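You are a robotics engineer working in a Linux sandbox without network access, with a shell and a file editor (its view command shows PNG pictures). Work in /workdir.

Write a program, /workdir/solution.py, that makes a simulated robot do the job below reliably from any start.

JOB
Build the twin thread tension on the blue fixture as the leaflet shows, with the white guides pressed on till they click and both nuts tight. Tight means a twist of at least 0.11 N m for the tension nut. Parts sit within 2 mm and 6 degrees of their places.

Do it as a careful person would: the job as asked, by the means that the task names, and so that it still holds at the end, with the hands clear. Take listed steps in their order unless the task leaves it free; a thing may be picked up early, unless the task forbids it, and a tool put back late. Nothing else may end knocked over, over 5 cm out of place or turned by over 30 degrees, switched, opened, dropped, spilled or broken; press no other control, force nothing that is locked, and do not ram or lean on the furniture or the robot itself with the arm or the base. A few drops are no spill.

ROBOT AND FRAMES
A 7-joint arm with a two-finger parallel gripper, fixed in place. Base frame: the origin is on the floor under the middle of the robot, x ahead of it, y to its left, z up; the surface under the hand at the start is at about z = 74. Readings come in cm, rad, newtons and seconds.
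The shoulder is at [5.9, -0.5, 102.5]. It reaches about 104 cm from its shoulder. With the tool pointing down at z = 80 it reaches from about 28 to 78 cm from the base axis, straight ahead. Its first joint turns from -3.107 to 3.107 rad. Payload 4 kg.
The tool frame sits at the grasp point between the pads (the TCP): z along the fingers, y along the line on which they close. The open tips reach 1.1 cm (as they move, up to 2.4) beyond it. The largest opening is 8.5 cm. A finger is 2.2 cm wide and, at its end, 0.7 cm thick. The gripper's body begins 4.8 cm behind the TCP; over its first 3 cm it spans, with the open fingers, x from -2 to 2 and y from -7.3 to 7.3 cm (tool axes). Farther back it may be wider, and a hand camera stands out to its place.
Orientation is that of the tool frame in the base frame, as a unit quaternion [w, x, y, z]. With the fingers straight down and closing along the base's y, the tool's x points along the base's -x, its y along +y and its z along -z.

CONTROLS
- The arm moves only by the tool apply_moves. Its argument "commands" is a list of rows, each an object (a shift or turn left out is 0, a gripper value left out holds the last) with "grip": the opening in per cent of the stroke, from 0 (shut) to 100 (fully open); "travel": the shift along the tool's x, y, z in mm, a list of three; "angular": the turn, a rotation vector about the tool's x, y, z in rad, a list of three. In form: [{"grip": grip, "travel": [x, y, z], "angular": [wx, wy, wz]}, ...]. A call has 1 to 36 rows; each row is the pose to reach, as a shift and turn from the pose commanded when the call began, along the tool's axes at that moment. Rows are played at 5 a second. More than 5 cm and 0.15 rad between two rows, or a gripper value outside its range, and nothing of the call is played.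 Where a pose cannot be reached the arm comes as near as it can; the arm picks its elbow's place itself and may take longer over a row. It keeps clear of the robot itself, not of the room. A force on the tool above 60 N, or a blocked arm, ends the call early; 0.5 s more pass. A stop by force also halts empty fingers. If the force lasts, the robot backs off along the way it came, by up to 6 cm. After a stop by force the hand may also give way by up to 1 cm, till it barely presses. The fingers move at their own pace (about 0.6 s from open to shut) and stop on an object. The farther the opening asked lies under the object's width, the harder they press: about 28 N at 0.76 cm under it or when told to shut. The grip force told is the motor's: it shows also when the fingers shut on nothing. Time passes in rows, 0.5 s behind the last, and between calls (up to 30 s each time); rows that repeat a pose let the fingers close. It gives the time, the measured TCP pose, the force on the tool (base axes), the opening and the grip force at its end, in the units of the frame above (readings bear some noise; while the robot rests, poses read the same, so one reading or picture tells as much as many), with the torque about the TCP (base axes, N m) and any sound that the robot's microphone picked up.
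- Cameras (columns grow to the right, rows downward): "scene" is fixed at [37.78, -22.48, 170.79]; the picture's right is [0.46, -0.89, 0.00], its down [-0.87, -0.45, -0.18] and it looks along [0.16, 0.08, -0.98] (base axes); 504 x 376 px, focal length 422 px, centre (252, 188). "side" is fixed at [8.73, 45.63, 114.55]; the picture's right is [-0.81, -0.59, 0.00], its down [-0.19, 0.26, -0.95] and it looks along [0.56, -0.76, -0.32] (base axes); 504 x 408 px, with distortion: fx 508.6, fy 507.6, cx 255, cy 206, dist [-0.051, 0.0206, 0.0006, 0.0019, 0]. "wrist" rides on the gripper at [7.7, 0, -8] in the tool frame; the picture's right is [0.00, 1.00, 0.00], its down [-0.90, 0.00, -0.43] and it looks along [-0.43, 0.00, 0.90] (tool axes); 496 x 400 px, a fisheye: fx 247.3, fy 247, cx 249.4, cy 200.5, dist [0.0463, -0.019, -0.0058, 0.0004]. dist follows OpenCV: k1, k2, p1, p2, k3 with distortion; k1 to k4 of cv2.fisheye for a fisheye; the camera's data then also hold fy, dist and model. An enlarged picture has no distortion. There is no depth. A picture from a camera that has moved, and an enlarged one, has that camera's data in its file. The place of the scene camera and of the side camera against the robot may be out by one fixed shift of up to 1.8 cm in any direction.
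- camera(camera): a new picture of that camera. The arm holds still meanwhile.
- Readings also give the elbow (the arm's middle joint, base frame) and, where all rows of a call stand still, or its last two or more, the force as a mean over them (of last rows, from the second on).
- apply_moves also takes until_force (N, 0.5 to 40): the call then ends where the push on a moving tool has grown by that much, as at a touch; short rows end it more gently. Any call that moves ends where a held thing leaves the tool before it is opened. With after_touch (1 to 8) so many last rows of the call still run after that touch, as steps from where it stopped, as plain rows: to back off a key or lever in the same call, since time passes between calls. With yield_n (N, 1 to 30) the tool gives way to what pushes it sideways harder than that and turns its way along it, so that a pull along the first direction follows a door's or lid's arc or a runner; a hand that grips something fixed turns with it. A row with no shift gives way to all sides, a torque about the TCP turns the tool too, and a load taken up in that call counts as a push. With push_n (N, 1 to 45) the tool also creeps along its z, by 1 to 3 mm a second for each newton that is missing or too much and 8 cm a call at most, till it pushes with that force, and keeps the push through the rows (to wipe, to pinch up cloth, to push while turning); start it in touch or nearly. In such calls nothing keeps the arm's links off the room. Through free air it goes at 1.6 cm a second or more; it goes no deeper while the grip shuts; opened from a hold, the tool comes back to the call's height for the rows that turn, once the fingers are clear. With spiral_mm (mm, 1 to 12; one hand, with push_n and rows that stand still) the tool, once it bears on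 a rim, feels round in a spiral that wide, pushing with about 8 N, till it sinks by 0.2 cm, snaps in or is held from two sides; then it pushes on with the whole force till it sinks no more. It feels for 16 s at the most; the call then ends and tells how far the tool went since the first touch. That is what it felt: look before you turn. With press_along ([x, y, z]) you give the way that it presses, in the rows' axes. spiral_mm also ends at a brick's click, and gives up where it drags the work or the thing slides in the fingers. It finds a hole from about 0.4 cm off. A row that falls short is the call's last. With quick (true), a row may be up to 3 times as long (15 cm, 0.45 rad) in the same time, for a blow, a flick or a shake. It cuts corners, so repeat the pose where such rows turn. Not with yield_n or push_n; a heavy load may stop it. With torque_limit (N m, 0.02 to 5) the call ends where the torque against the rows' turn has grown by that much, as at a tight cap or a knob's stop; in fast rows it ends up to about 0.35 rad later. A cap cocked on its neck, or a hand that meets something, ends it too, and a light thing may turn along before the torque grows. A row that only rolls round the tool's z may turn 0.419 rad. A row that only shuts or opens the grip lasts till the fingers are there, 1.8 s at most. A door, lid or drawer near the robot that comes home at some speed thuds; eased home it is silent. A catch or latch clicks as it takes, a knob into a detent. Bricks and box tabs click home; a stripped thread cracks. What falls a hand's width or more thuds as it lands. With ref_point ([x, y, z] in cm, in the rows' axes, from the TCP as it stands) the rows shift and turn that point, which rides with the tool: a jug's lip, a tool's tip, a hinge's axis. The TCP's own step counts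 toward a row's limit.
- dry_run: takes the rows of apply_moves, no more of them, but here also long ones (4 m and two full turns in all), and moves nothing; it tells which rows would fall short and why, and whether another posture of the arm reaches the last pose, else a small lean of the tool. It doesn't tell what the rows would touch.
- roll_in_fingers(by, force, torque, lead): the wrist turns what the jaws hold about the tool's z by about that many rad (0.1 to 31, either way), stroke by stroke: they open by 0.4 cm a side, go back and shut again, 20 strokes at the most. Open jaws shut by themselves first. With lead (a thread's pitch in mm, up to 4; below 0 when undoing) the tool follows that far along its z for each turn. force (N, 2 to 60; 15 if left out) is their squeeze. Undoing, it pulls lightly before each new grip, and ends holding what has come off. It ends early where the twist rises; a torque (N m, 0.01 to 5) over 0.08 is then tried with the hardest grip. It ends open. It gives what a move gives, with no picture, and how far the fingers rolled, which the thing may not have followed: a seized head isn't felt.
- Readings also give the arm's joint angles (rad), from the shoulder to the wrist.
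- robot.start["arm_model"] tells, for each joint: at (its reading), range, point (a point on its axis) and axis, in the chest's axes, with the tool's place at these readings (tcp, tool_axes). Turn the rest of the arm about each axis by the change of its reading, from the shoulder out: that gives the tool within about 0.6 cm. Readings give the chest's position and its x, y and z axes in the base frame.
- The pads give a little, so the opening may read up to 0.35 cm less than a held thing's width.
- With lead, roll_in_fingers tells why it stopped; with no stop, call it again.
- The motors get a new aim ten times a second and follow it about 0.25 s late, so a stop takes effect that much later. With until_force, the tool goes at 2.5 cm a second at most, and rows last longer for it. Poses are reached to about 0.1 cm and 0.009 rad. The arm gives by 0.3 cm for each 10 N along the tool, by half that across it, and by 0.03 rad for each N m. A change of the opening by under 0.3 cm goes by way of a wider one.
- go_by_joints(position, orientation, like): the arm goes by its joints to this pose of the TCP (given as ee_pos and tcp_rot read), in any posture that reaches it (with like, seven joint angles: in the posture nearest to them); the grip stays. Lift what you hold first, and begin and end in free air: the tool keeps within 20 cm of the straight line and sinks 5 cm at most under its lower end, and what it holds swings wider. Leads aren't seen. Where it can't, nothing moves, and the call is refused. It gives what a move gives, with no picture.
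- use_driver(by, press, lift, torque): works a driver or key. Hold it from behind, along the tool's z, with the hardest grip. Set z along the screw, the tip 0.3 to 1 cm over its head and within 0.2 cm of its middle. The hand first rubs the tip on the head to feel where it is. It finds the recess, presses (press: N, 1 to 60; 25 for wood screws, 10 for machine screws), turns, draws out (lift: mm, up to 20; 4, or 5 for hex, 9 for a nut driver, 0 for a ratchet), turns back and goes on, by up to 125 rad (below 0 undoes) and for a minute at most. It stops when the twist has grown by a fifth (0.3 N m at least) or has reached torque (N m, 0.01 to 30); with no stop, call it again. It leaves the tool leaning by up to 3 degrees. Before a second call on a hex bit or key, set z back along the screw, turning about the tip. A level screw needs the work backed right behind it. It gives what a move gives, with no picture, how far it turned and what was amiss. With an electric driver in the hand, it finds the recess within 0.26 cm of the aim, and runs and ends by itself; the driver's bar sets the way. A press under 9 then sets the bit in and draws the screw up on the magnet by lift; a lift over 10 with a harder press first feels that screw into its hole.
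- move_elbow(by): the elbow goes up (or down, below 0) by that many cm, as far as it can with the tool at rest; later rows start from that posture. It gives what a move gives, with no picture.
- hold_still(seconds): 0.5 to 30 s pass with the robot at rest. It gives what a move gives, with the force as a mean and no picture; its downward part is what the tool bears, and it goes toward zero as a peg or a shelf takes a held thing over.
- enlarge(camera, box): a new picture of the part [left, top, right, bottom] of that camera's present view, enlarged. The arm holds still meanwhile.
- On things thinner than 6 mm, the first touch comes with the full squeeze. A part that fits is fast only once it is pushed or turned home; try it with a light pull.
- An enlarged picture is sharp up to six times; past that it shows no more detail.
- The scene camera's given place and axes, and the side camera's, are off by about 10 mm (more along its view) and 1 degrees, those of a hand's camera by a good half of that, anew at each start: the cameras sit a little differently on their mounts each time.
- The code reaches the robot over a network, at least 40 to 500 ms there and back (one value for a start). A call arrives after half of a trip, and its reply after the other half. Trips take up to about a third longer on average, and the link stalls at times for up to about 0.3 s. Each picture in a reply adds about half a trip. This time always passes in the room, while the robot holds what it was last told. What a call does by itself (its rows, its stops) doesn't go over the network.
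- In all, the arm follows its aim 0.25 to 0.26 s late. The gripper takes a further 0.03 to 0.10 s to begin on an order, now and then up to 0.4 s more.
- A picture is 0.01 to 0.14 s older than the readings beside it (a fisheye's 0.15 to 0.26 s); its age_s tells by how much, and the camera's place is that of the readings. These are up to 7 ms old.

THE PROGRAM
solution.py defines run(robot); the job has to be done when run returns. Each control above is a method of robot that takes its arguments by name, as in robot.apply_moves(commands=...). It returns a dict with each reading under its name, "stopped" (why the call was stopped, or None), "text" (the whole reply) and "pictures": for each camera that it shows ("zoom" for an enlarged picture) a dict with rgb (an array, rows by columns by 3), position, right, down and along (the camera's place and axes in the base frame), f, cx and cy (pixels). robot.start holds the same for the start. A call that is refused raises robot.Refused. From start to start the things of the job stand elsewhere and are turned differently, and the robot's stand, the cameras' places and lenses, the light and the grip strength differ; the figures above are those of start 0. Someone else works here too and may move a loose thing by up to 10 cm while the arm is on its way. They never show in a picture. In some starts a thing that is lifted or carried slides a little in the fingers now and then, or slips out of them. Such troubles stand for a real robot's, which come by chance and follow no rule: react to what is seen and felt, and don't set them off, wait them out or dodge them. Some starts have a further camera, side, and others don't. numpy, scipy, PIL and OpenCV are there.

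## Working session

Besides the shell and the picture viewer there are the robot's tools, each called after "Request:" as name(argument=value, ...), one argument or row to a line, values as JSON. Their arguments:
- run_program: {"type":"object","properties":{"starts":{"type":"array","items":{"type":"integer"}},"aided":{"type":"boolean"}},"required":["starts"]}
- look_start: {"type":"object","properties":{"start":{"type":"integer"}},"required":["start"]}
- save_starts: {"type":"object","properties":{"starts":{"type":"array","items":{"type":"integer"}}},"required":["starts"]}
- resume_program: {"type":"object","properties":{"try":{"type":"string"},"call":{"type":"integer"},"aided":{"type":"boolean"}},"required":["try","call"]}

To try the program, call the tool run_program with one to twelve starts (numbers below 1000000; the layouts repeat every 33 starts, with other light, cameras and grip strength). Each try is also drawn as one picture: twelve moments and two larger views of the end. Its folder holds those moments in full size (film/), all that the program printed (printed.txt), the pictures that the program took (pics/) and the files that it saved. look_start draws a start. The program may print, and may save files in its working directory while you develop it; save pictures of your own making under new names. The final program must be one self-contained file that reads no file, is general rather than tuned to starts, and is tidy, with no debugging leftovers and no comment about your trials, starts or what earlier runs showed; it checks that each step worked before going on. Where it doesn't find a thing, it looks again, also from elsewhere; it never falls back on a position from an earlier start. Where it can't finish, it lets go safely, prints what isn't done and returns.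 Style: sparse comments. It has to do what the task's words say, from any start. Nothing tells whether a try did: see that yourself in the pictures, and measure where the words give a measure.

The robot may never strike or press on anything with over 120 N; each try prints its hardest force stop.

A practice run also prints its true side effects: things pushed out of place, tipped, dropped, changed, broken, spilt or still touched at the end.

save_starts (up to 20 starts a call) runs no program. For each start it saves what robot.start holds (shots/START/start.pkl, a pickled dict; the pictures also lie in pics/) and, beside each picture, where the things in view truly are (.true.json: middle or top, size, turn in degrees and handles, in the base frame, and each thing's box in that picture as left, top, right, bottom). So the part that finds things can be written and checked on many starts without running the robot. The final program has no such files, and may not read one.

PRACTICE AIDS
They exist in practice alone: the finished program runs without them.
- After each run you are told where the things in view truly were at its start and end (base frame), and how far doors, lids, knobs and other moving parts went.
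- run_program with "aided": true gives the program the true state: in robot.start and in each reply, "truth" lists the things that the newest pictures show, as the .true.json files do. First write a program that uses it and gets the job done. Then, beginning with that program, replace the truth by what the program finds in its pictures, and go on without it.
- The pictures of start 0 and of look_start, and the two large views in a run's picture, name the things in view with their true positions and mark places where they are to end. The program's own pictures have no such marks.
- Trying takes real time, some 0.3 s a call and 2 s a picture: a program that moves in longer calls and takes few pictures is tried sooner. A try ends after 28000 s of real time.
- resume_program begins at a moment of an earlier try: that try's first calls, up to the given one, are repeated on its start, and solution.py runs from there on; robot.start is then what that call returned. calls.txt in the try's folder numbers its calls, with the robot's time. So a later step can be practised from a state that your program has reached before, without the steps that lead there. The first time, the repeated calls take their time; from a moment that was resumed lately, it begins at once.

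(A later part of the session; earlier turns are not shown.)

```bash
cd /workdir; cat tl.py mont.py dbg.py exp.py
```

```text
import pickle,glob,json,time,sys,os
for f in sorted(glob.glob('src/[1-5]*.py')): exec(open(f).read())
from mont import mont
np.set_printoptions(precision=3,suppress=True,linewidth=170)
def loadrun(d):
    L=pickle.load(open(d+'/log.pkl','rb'))
    files=[f for f in sorted(glob.glob(d+'/pics/*.png'),key=lambda f:(int(os.path.basename(f).split('_')[0]),f))]
    first=[f for f in files if os.path.basename(f).startswith('000_')]; rest=[f for f in files if f not in first]
    k=0
    for name,a,r in L:
        for c,p in r.get('pictures',{}).items():
            if name=='start': p['file']=d+f'/pics/000_{c}.png'
            else: p['file']=rest[k]; k+=1
    return L
def V(p,m=None):
    q=dict(p); q['rgb']=cv2.imread(p['file'])[:,:,::-1]; return View(q,m)
def pics(L): return [p for n,a,r in L[1:] for p in r.get('pictures',{}).values()]
def bgr(im): return np.ascontiguousarray(np.clip(im,0,255).astype(np.uint8)[:,:,::-1])
import sys, cv2, numpy as np
def mont(files, out, cols=2, scale=1.0):
    ims=[cv2.imread(f) if isinstance(f,str) else f for f in files]
    h=max(i.shape[0] for i in ims); w=max(i.shape[1] for i in ims)
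    rows=(len(ims)+cols-1)//cols
    M=np.zeros((rows*h,cols*w,3),np.uint8)
    for k,i in enumerate(ims):
        M[(k//cols)*h:(k//cols)*h+i.shape[0],(k%cols)*w:(k%cols)*w+i.shape[1]]=i
    if scale!=1: M=cv2.resize(M,None,fx=scale,fy=scale,interpolation=cv2.INTER_CUBIC if scale>1 else cv2.INTER_AREA)
    cv2.imwrite(out,M)
if __name__=='__main__':
    mont(sys.argv[4:],sys.argv[1],int(sys.argv[2]),float(sys.argv[3]))


import pickle, time, traceback
np.set_printoptions(precision=2, suppress=True, linewidth=170)
LOG = []
class Logged:
    def __init__(self, robot):
        self._r, self.start, self.Refused = robot, robot.start, robot.Refused
        LOG.append(('start', {}, self._strip(robot.start)))
    def _strip(self, r):
        d = {a: b for a, b in r.items() if a != 'pictures'}
        d['pictures'] = {c: {a: b for a, b in p.items() if a != 'rgb'} for c, p in r.get('pictures', {}).items()}
        return d
    def __getattr__(self, name):
        f = getattr(self._r, name)
        def g(**k):
            r = f(**k)
            LOG.append((name, k, self._strip(r)))
            return r
        return g
def mark(*a):
    LOG.append(('mark', a, {}))
_run = run
def run(robot):
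    try:
        _run(Logged(robot))
    finally:
        pickle.dump(LOG, open('log.pkl', 'wb'))
def run(robot):
    a=Arm(robot)
    _,F,yaw=find_fixture(a.first_view,74)
    ey=a.easy_yaw(F); R=pointing_down(ey)
    P=at_height(F-2*turn('z',ey)[:,0],103)
    q=np.roll(Rotation.from_matrix(R).as_quat(),1)
    try:
        r=a.note(robot.go_by_joints(position=P.tolist(),orientation=q.tolist(),like=[a.bearing(P),.5,0,1.4,0,1.25,-a.side*2.74]))
    except robot.Refused as e: print('refused',e); a.move(P,R)
    print(robot.start['joint angles'],a.reply['joint angles'],a.reply['time_s'],a.position-P)
    v=a.look(); _,F,yaw=find_fixture(v,74); mark('F',F,yaw); a.zoom(F,12)
    for dy in (24,-24):
        C=F+[2,dy,0]; ey=a.easy_yaw(C)
        a.move(at_height(C-2*turn('z',ey)[:,0],103),pointing_down(ey)); print(a.reply['joint angles'],a.stopped)
        a.look(); a.zoom(at_height(C,76),14)
    C=at_height(F,79.5); ey=a.easy_yaw(F)
    for y,lean in ((ey+1.0*a.side,0),(ey+.5*a.side,.45),(ey,-.35),(ey-.4*a.side,0),(ey,0)):
        R=pointing_down(y,lean)
        a.move(C-R@[1.0,0,9.5],R,hold=1); print(a.reply['joint angles'],a.stopped,a.reply['time_s'])
        mark('cal'); a.zoom(C,8.5)
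    rng=np.random.default_rng(1)
    f=lambda e:'(%4.1f %4.1f %4.1f)'%tuple(e*10)
    variant=int(abs(robot.start['ee_pos'][0])*100)
    T0=at_height(F,89)
    def rel(d,**k): a.note(robot.apply_moves(commands=[a.row(a.position+d,a.axes,None)]*k.pop('n',1),**k))
    if variant in (4339,4338):
        for ax in range(3):
            p=a.position; out=[]
            for j in range(10):
                rel(np.eye(3)[ax]*.03*(1 if j<5 else -1)); out.append(f(a.position-p))
            print('steps',' '.join(out))
    elif variant in (4745,4744):
        for k in range(5):
            T=T0+rng.uniform(-2,2,3); a.move(T); out=[]
            for j in range(6):
                e=a.position-T; out.append(f(e)); rel(-e*.5)
            print('half',' '.join(out))
    elif variant in (4482,4481):
        for k in range(5):
            T=T0+rng.uniform(-2,2,3); a.move(T); out=[]
            for j in range(6):
                e=a.position-T; out.append(f(e)); rel(-e,until_force=5)
            print('slow',' '.join(out))
    else:
        for name,k in (('plain',{}),('force',dict(until_force=5)),('yield',dict(yield_n=2))):
            out=[]
            for j in range(8):
                if j%4==0: a.move(T0+rng.uniform(-1,1,3)); rel(np.array([0,0,-.2]))
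                p=a.position; rel(np.array([0,0,-.4]),**k); out.append(f(a.position-p))
            print(name,' '.join(out))
```

View /workdir/start0/pics/000_scene.png

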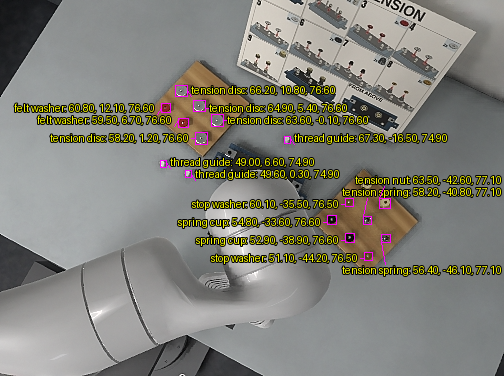

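```bash
cd /workdir; ls runs/009_start2/pics runs/006_start0/pics runs/008_start0/pics | head -150; python3 mont.py tmp/a.png 3 1 $(for s in 2 11; do ls runs/009_start$s/pics/*zoom*.png | head -3; done)
```

```text
runs/006_start0/pics:
000_scene.json
000_scene.png
000_side.json
000_side.png
000_wrist.json
000_wrist.png
017_zoom.json
017_zoom.png
022_zoom.json
022_zoom.png
029_zoom.json
029_zoom.png
030_zoom.json
030_zoom.png
038_zoom.json
038_zoom.png
041_zoom.json
041_zoom.png
044_zoom.json
044_zoom.png
045_wrist.json
045_wrist.png
057_zoom.json
057_zoom.png
061_zoom.json
061_zoom.png
072_zoom.json
072_zoom.png
073_zoom.json
073_zoom.png
081_zoom.json
081_zoom.png
082_zoom.json
082_zoom.png
085_zoom.json
085_zoom.png
086_wrist.json
086_wrist.png
098_zoom.json
098_zoom.png
103_zoom.json
103_zoom.png
113_zoom.json
113_zoom.png
114_zoom.json
114_zoom.png
128_zoom.json
128_zoom.png
129_zoom.json
129_zoom.png
133_zoom.json
133_zoom.png
134_wrist.json
134_wrist.png

runs/008_start0/pics:
140_zoom.json
140_zoom.png
144_zoom.json
144_zoom.png
154_zoom.json
154_zoom.png
155_side.json
155_side.png
156_zoom.json
156_zoom.png
160_zoom.json
160_zoom.png
161_zoom.json
161_zoom.png
164_zoom.json
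164_zoom.png
165_wrist.json
165_wrist.png
176_zoom.json
176_zoom.png
181_zoom.json
181_zoom.png
189_zoom.json
189_zoom.png
190_zoom.json
190_zoom.png
193_zoom.json
193_zoom.png
194_zoom.json
194_zoom.png
197_zoom.json
197_zoom.png
198_wrist.json
198_wrist.png
209_zoom.json
209_zoom.png
214_zoom.json
214_zoom.png
224_zoom.json
224_zoom.png
225_zoom.json
225_zoom.png
228_zoom.json
228_zoom.png
229_zoom.json
229_zoom.png
232_zoom.json
232_zoom.png
233_wrist.json
233_wrist.png
240_zoom.json
240_zoom.png
244_zoom.json
244_zoom.png
254_zoom.json
254_zoom.png
255_zoom.json
255_zoom.png
258_zoom.json
258_zoom.png
259_zoom.json
259_zoom.png
263_zoom.json
263_zoom.png
264_wrist.json
264_wrist.png
275_zoom.json
275_zoom.png
279_zoom.json
279_zoom.png
289_zoom.json
289_zoom.png
290_zoom.json
290_zoom.png
292_zoom.json
292_zoom.png
295_zoom.json
295_zoom.png
296_wrist.json
296_wrist.png
299_zoom.json
299_zoom.png
300_wrist.json
300_wrist.png
303_zoom.json
303_zoom.png
304_wrist.json
304_wrist.png

runs/009_start2/pics:
000_scene.json
000_scene.png
000_side.json
```

View /workdir/tmp/a.png

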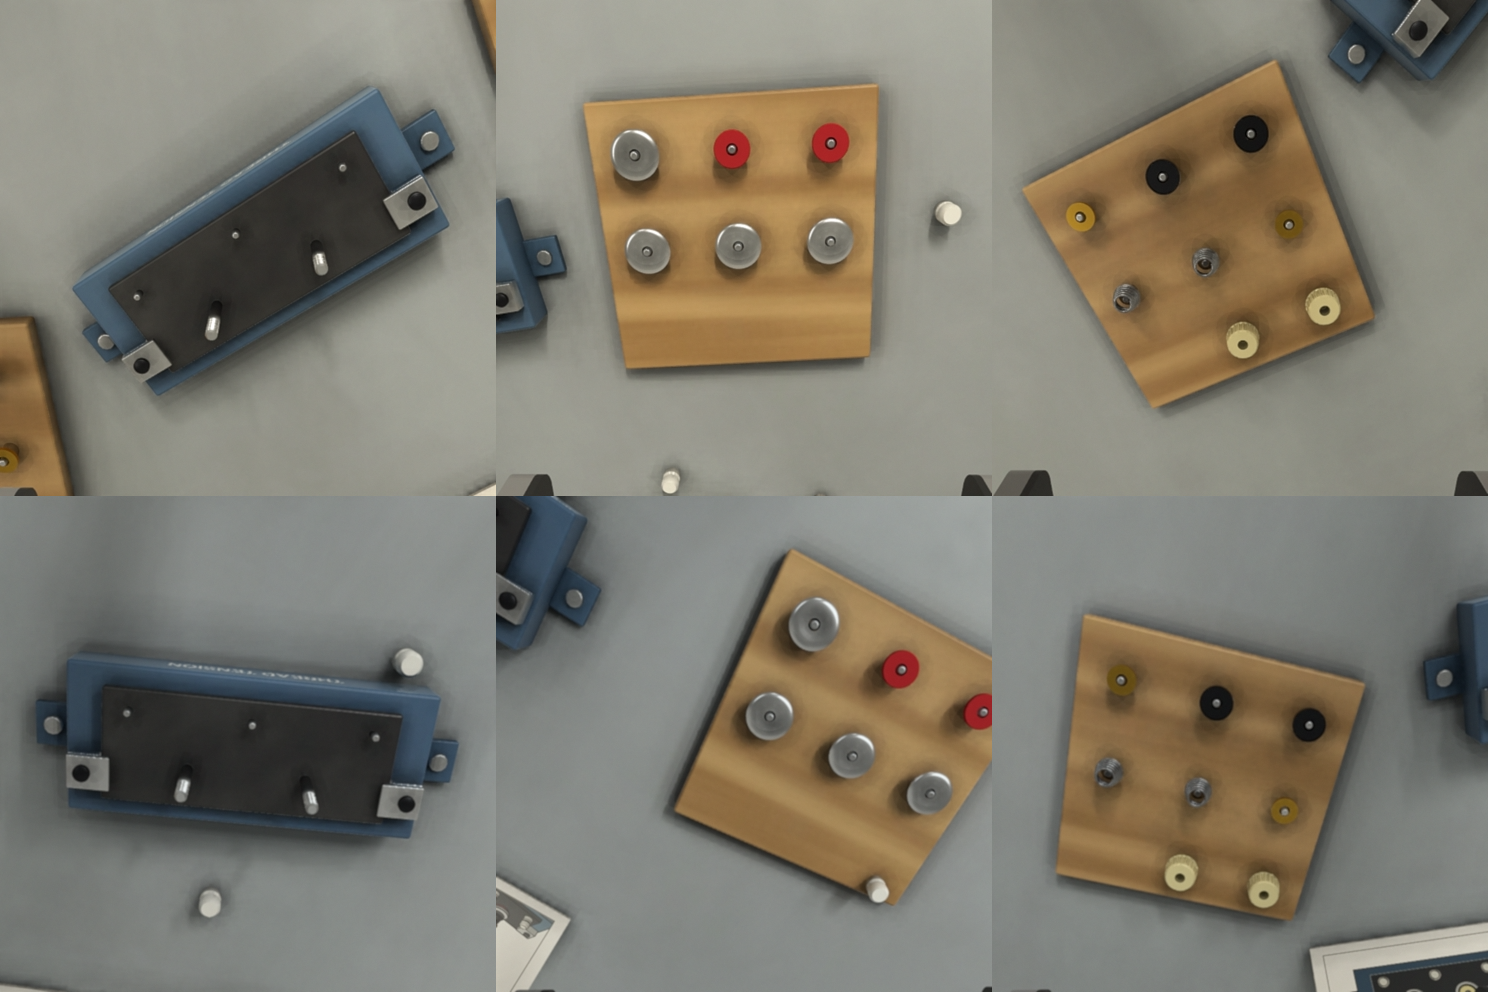

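```bash
cd /workdir; python3 mont.py tmp/a.png 5 0.7 $(ls runs/006_start0/pics/*zoom.png); python3 mont.py tmp/b.png 6 0.6 $(ls runs/008_start0/pics/*zoom.png); cat lib0.py
```

```text
import numpy as np, pickle
from scipy.spatial.transform import Rotation as Rot
np.set_printoptions(precision=3,suppress=True,linewidth=150)
def quat(q): return Rot.from_quat([q[1],q[2],q[3],q[0]])
def down(yaw=0.0, pitch=0.0, roll=0.0):
    return Rot.from_euler('z',yaw)*Rot.from_matrix(np.diag([-1.,1,-1]))*Rot.from_euler('y',pitch)*Rot.from_euler('x',roll)
class A:
    def __init__(s,robot):
        s.r=robot; s.last=robot.start; s.log=[]; s.v=True; s.meas=True; s.sync()
    def sync(s): s.cp=s.p; s.cR=s.R
    def call(s,name,**k):
        r=getattr(s.r,name)(**k)
        if 'ee_pos' in r: s.last=r
        s.log.append((name,k,{a:b for a,b in r.items() if a!='pictures'},{c:dict(p) for c,p in r.get('pictures',{}).items()}))
        return r
    @property
    def p(s): return np.array(s.last['ee_pos'])
    @property
    def R(s): return quat(s.last['tcp_rot'])
    def go(s,p=None,R=None,grip=None,step=3.0,astep=0.12,hold=0,**k):
        R=s.cR if R is None else R
        p=s.cp if p is None else np.array(p,float)
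        if s.meas and np.linalg.norm(p-s.cp)>0: s.cp=s.p
        d=s.cR.inv().apply(p-s.cp); w=(s.cR.inv()*R).as_rotvec()
        n=max(1,int(np.ceil(max(np.linalg.norm(d)/step,np.linalg.norm(w)/astep))))
        rows=[dict(travel=list(d*10*min(i,n)/n),angular=list(w*min(i,n)/n)) for i in range(1,n+1+hold)]
        if grip is not None:
            for r in rows: r['grip']=grip
        r=s.call('apply_moves',commands=rows,**k)
        s.cp=p; s.cR=R
        if s.v: print('t',r['time_s'],'p',s.p,'err',s.p-p,'F',r.get('mean force',r['ft_force']),'w',r['grip_width'],r['finger_force'], [l[:150] for l in r['text'].split('\n') if l.split(':')[0] not in ('time_s','ee_pos','tcp_rot','ft_force','mean force','torque','grip_width','finger_force','joint angles','elbow',"joints allow a turn about the tool's z of",'chest position','chest axes')])
        if r['stopped'] or 'push_n' in k: s.sync()
        return r
    def zoom(s,P,half,cam='wrist'):
        import cv2
        if cam=='wrist':
            c=s.cR.inv().apply(np.array(P)-s.cp)-np.array([7.7,0,-8])
            v=np.array([[0,1,0],[-.9026,0,-.4305],[-.4305,0,.9026]])@c
            th=np.arctan2(np.hypot(v[0],v[1]),v[2]); r=th*(1+.0463*th**2-.019*th**4)*247.2
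            u=np.array([249.4,200.5])+r*v[:2]/max(1e-9,np.hypot(*v[:2]))
        else:
            s.cams=getattr(s,'cams',{}); q=s.cams[cam]=s.cams.get(cam) or s.r.camera(camera=cam)['pictures'][cam]; c=np.array(P)-q['position']
            u=np.array([q['cx'],q['cy']])+q['f']*np.array([c@q['right'],c@q['down']])/(c@q['along'])
        return s.call('enlarge',camera=cam,box=[int(u[0]-half),int(u[1]-half),int(u[0]+half),int(u[1]+half)])
    def save(s): pickle.dump(s.log,open('log.pkl','wb'))
def fine(a,T,tol=.04,ztol=.08,n=6):
    v=a.v; a.v=False
    for j in range(n):
        e=a.p-T
        if np.hypot(e[0],e[1])<tol and abs(e[2])<ztol: break
        a.go(a.p-e*.8)
    a.v=v; print('  fine',j,(a.p-T)*10)
PINS=np.array([[54.368,-21.187,78.17],[54.398,-14.998,78.17],[54.411,-8.803,78.18]])
STUDS=np.array([[57.178,-18.109,81.54],[57.201,-11.903,81.54]])
TIP=2.44
def pct(w): return float(np.clip(w/8.5*100,0,100))
def pick(a,xy,zt,dia,yaw=0):
    a.go([xy[0],xy[1],87],down(yaw),grip=pct(dia+1.0),step=4.5)
    T=np.array([xy[0],xy[1],zt+TIP])
    a.go(T+[0,0,1.5]); a.go(T,until_force=6); fine(a,T)
    a.zoom(T-[0,0,2],42)
    a.go(grip=0,hold=2)
    a.go(T+[0,0,1.5],step=.75); a.go([xy[0],xy[1],87])
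    a.zoom(a.cp-[0,0,2],42)
```

View /workdir/tmp/a.png

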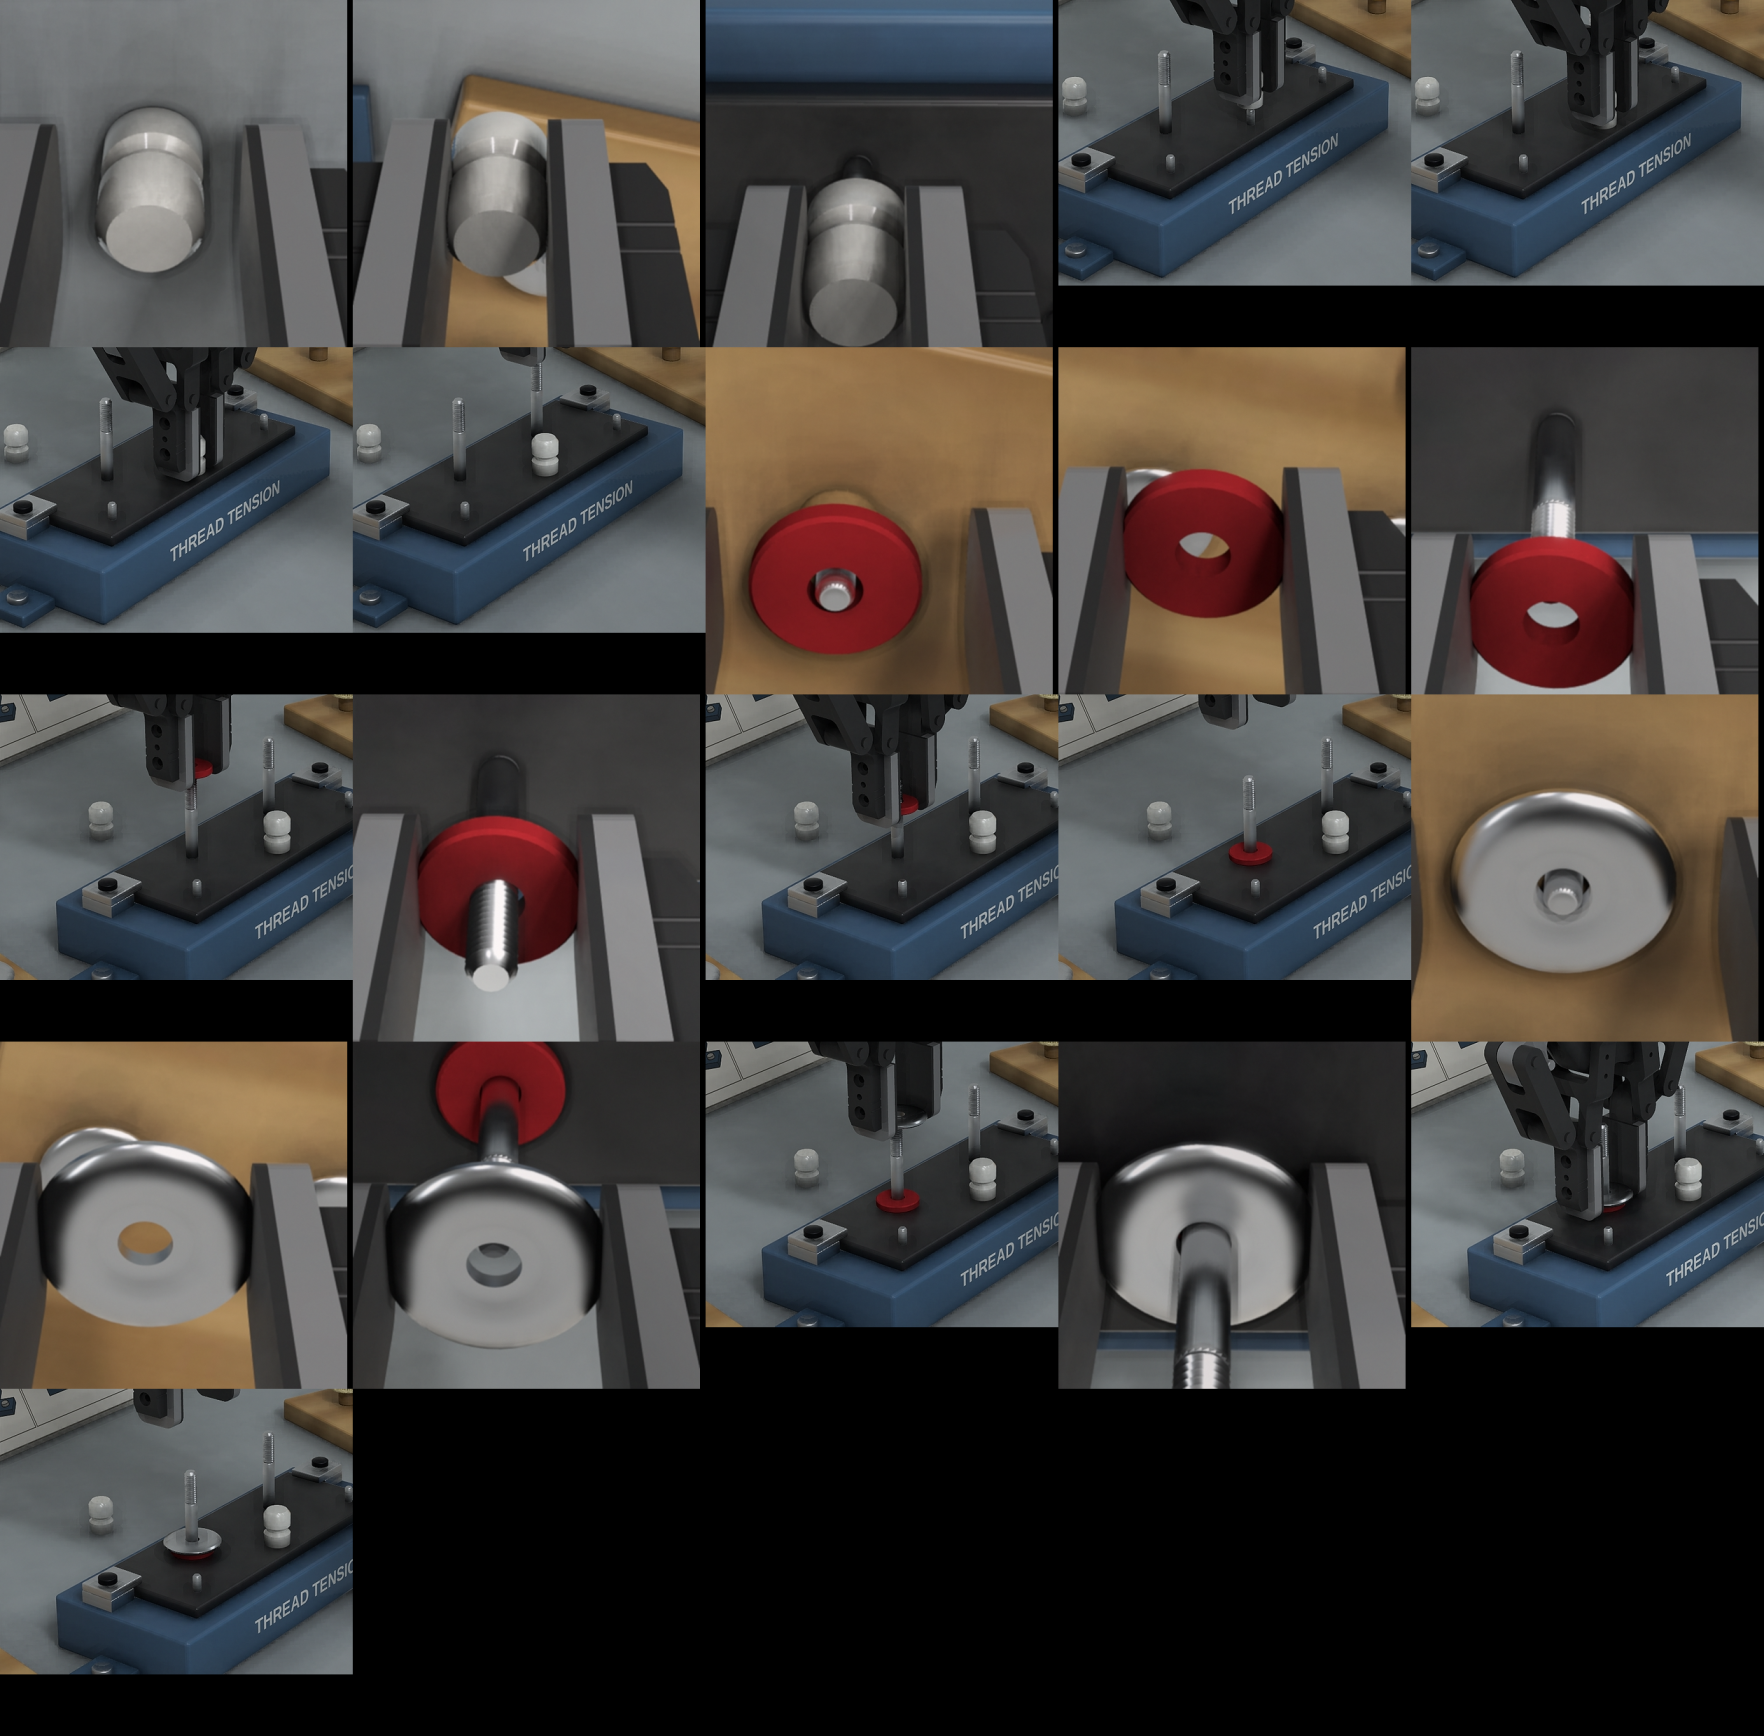

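View /workdir/tmp/b.png

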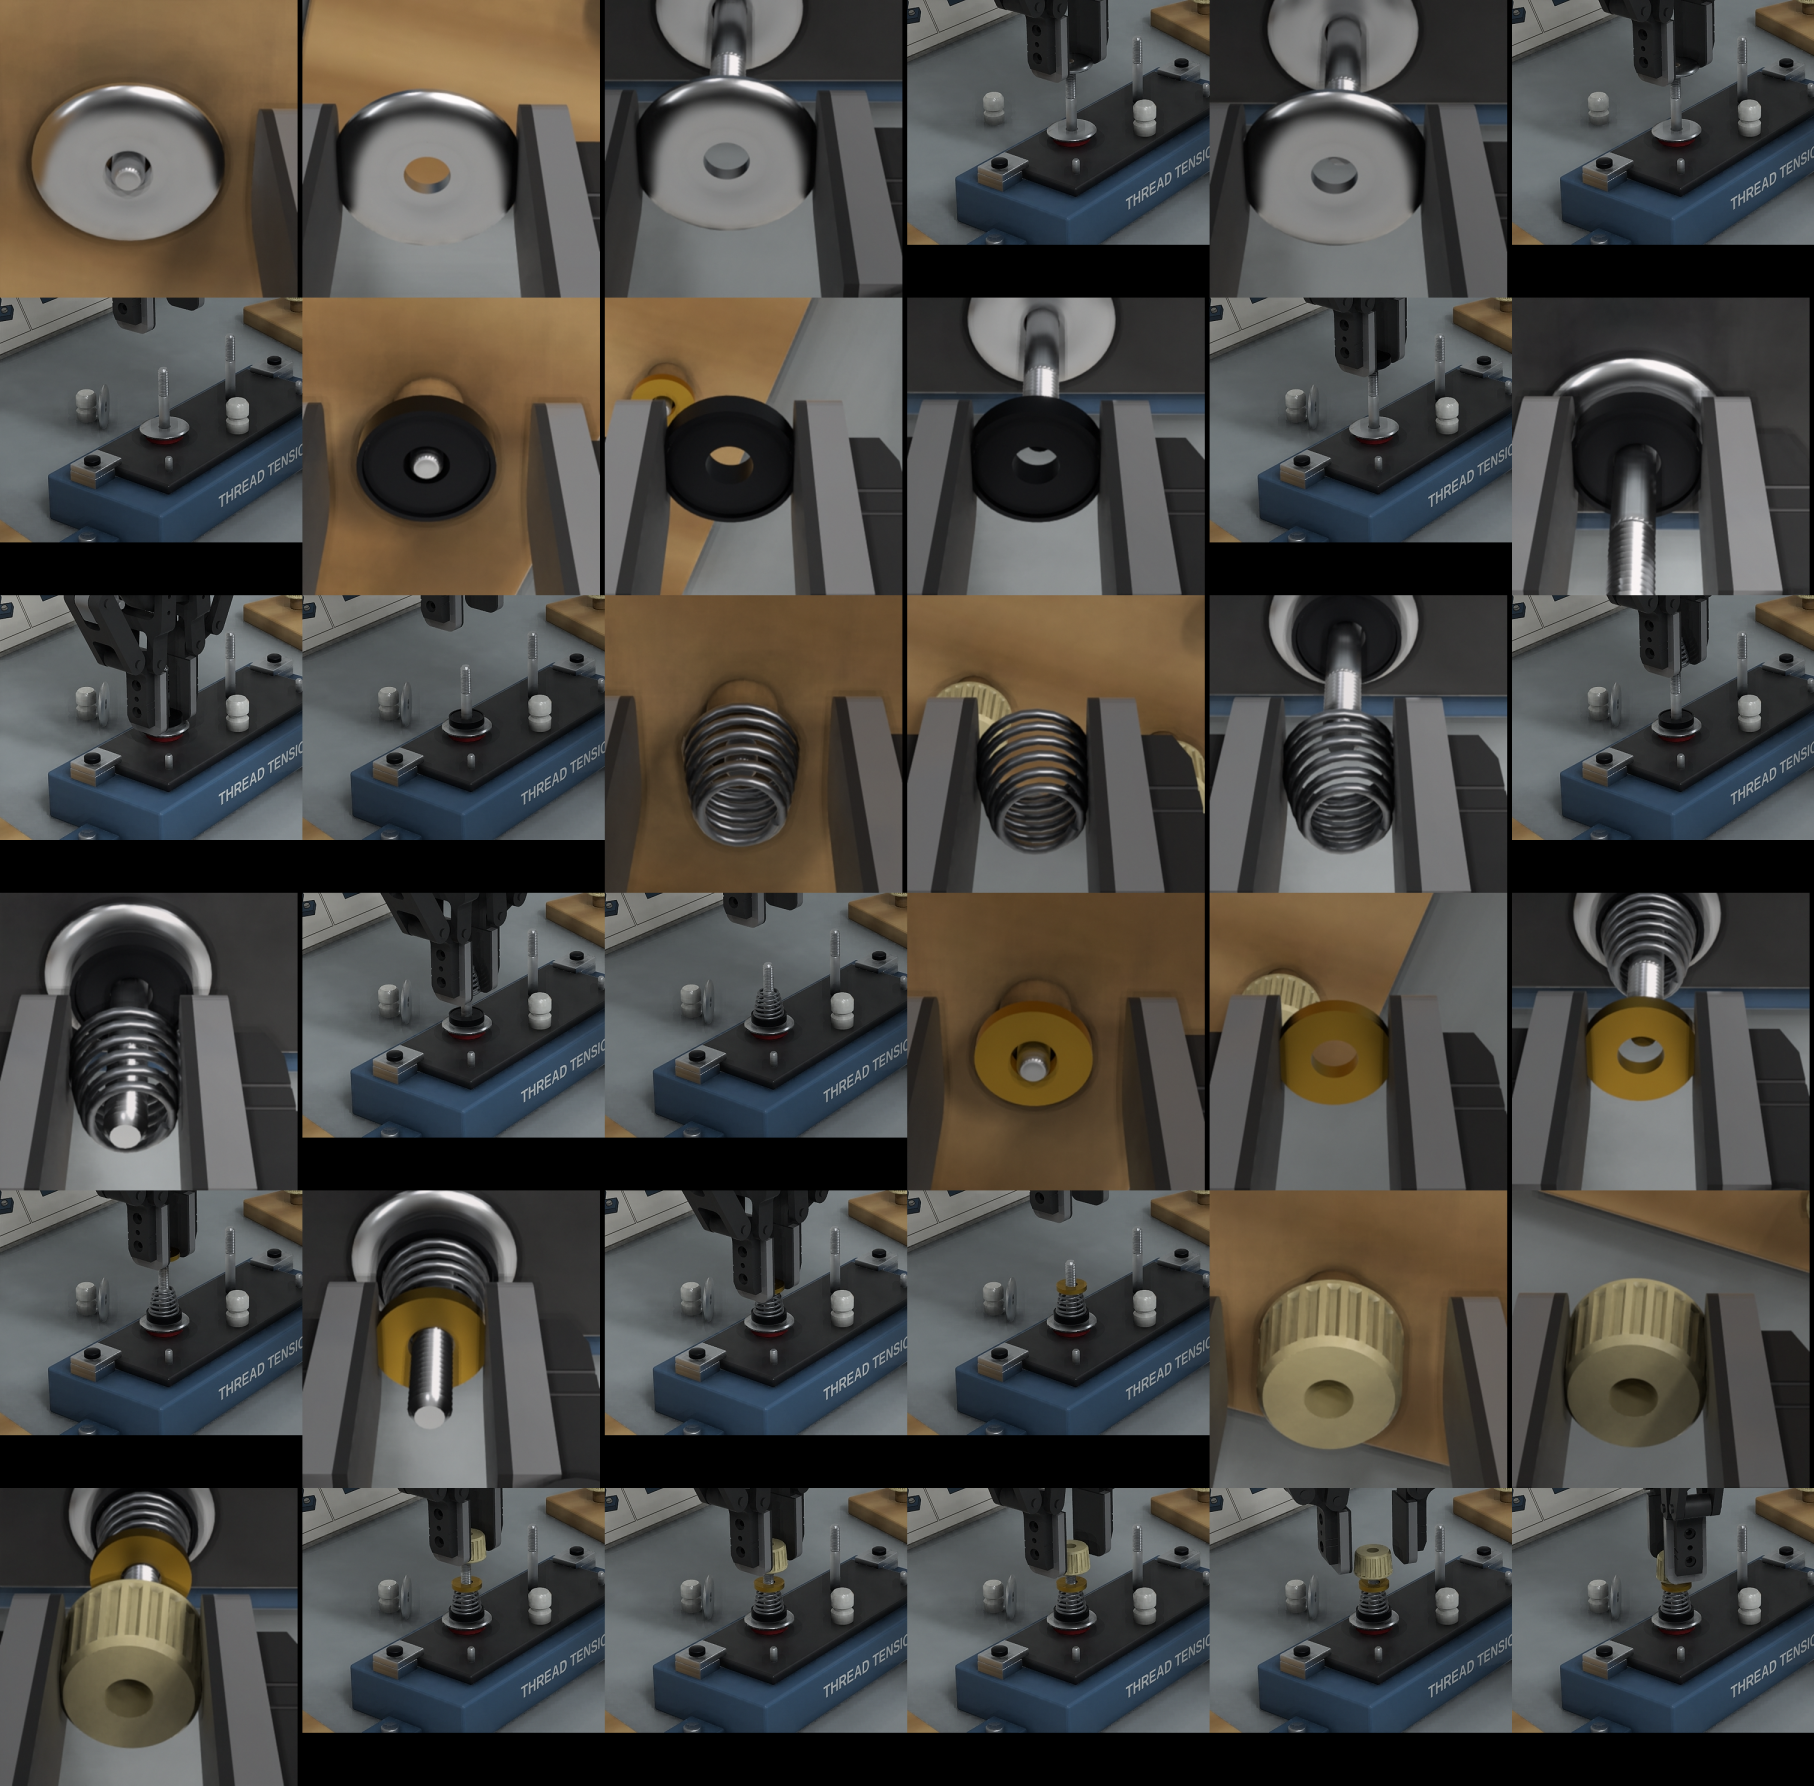

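```bash
cd /workdir; ls shots/2 shots/2/pics; python3 mont.py tmp/a.png 4 0.9 $(for s in 0 1 2 3 4 5 6 7 8 9 10 11; do ls shots/$s/pics/*scene.png | head -1; done); python3 mont.py tmp/b.png 3 1.1 $(for s in 2 5 11; do ls runs/009_start$s/pics/*wrist.png | tail -3; done)
```

```text
shots/2:
pics
start.pkl

shots/2/pics:
000_scene.json
000_scene.png
000_scene.true.json
000_side.json
000_side.png
000_side.true.json
000_wrist.json
000_wrist.png
000_wrist.true.json
```

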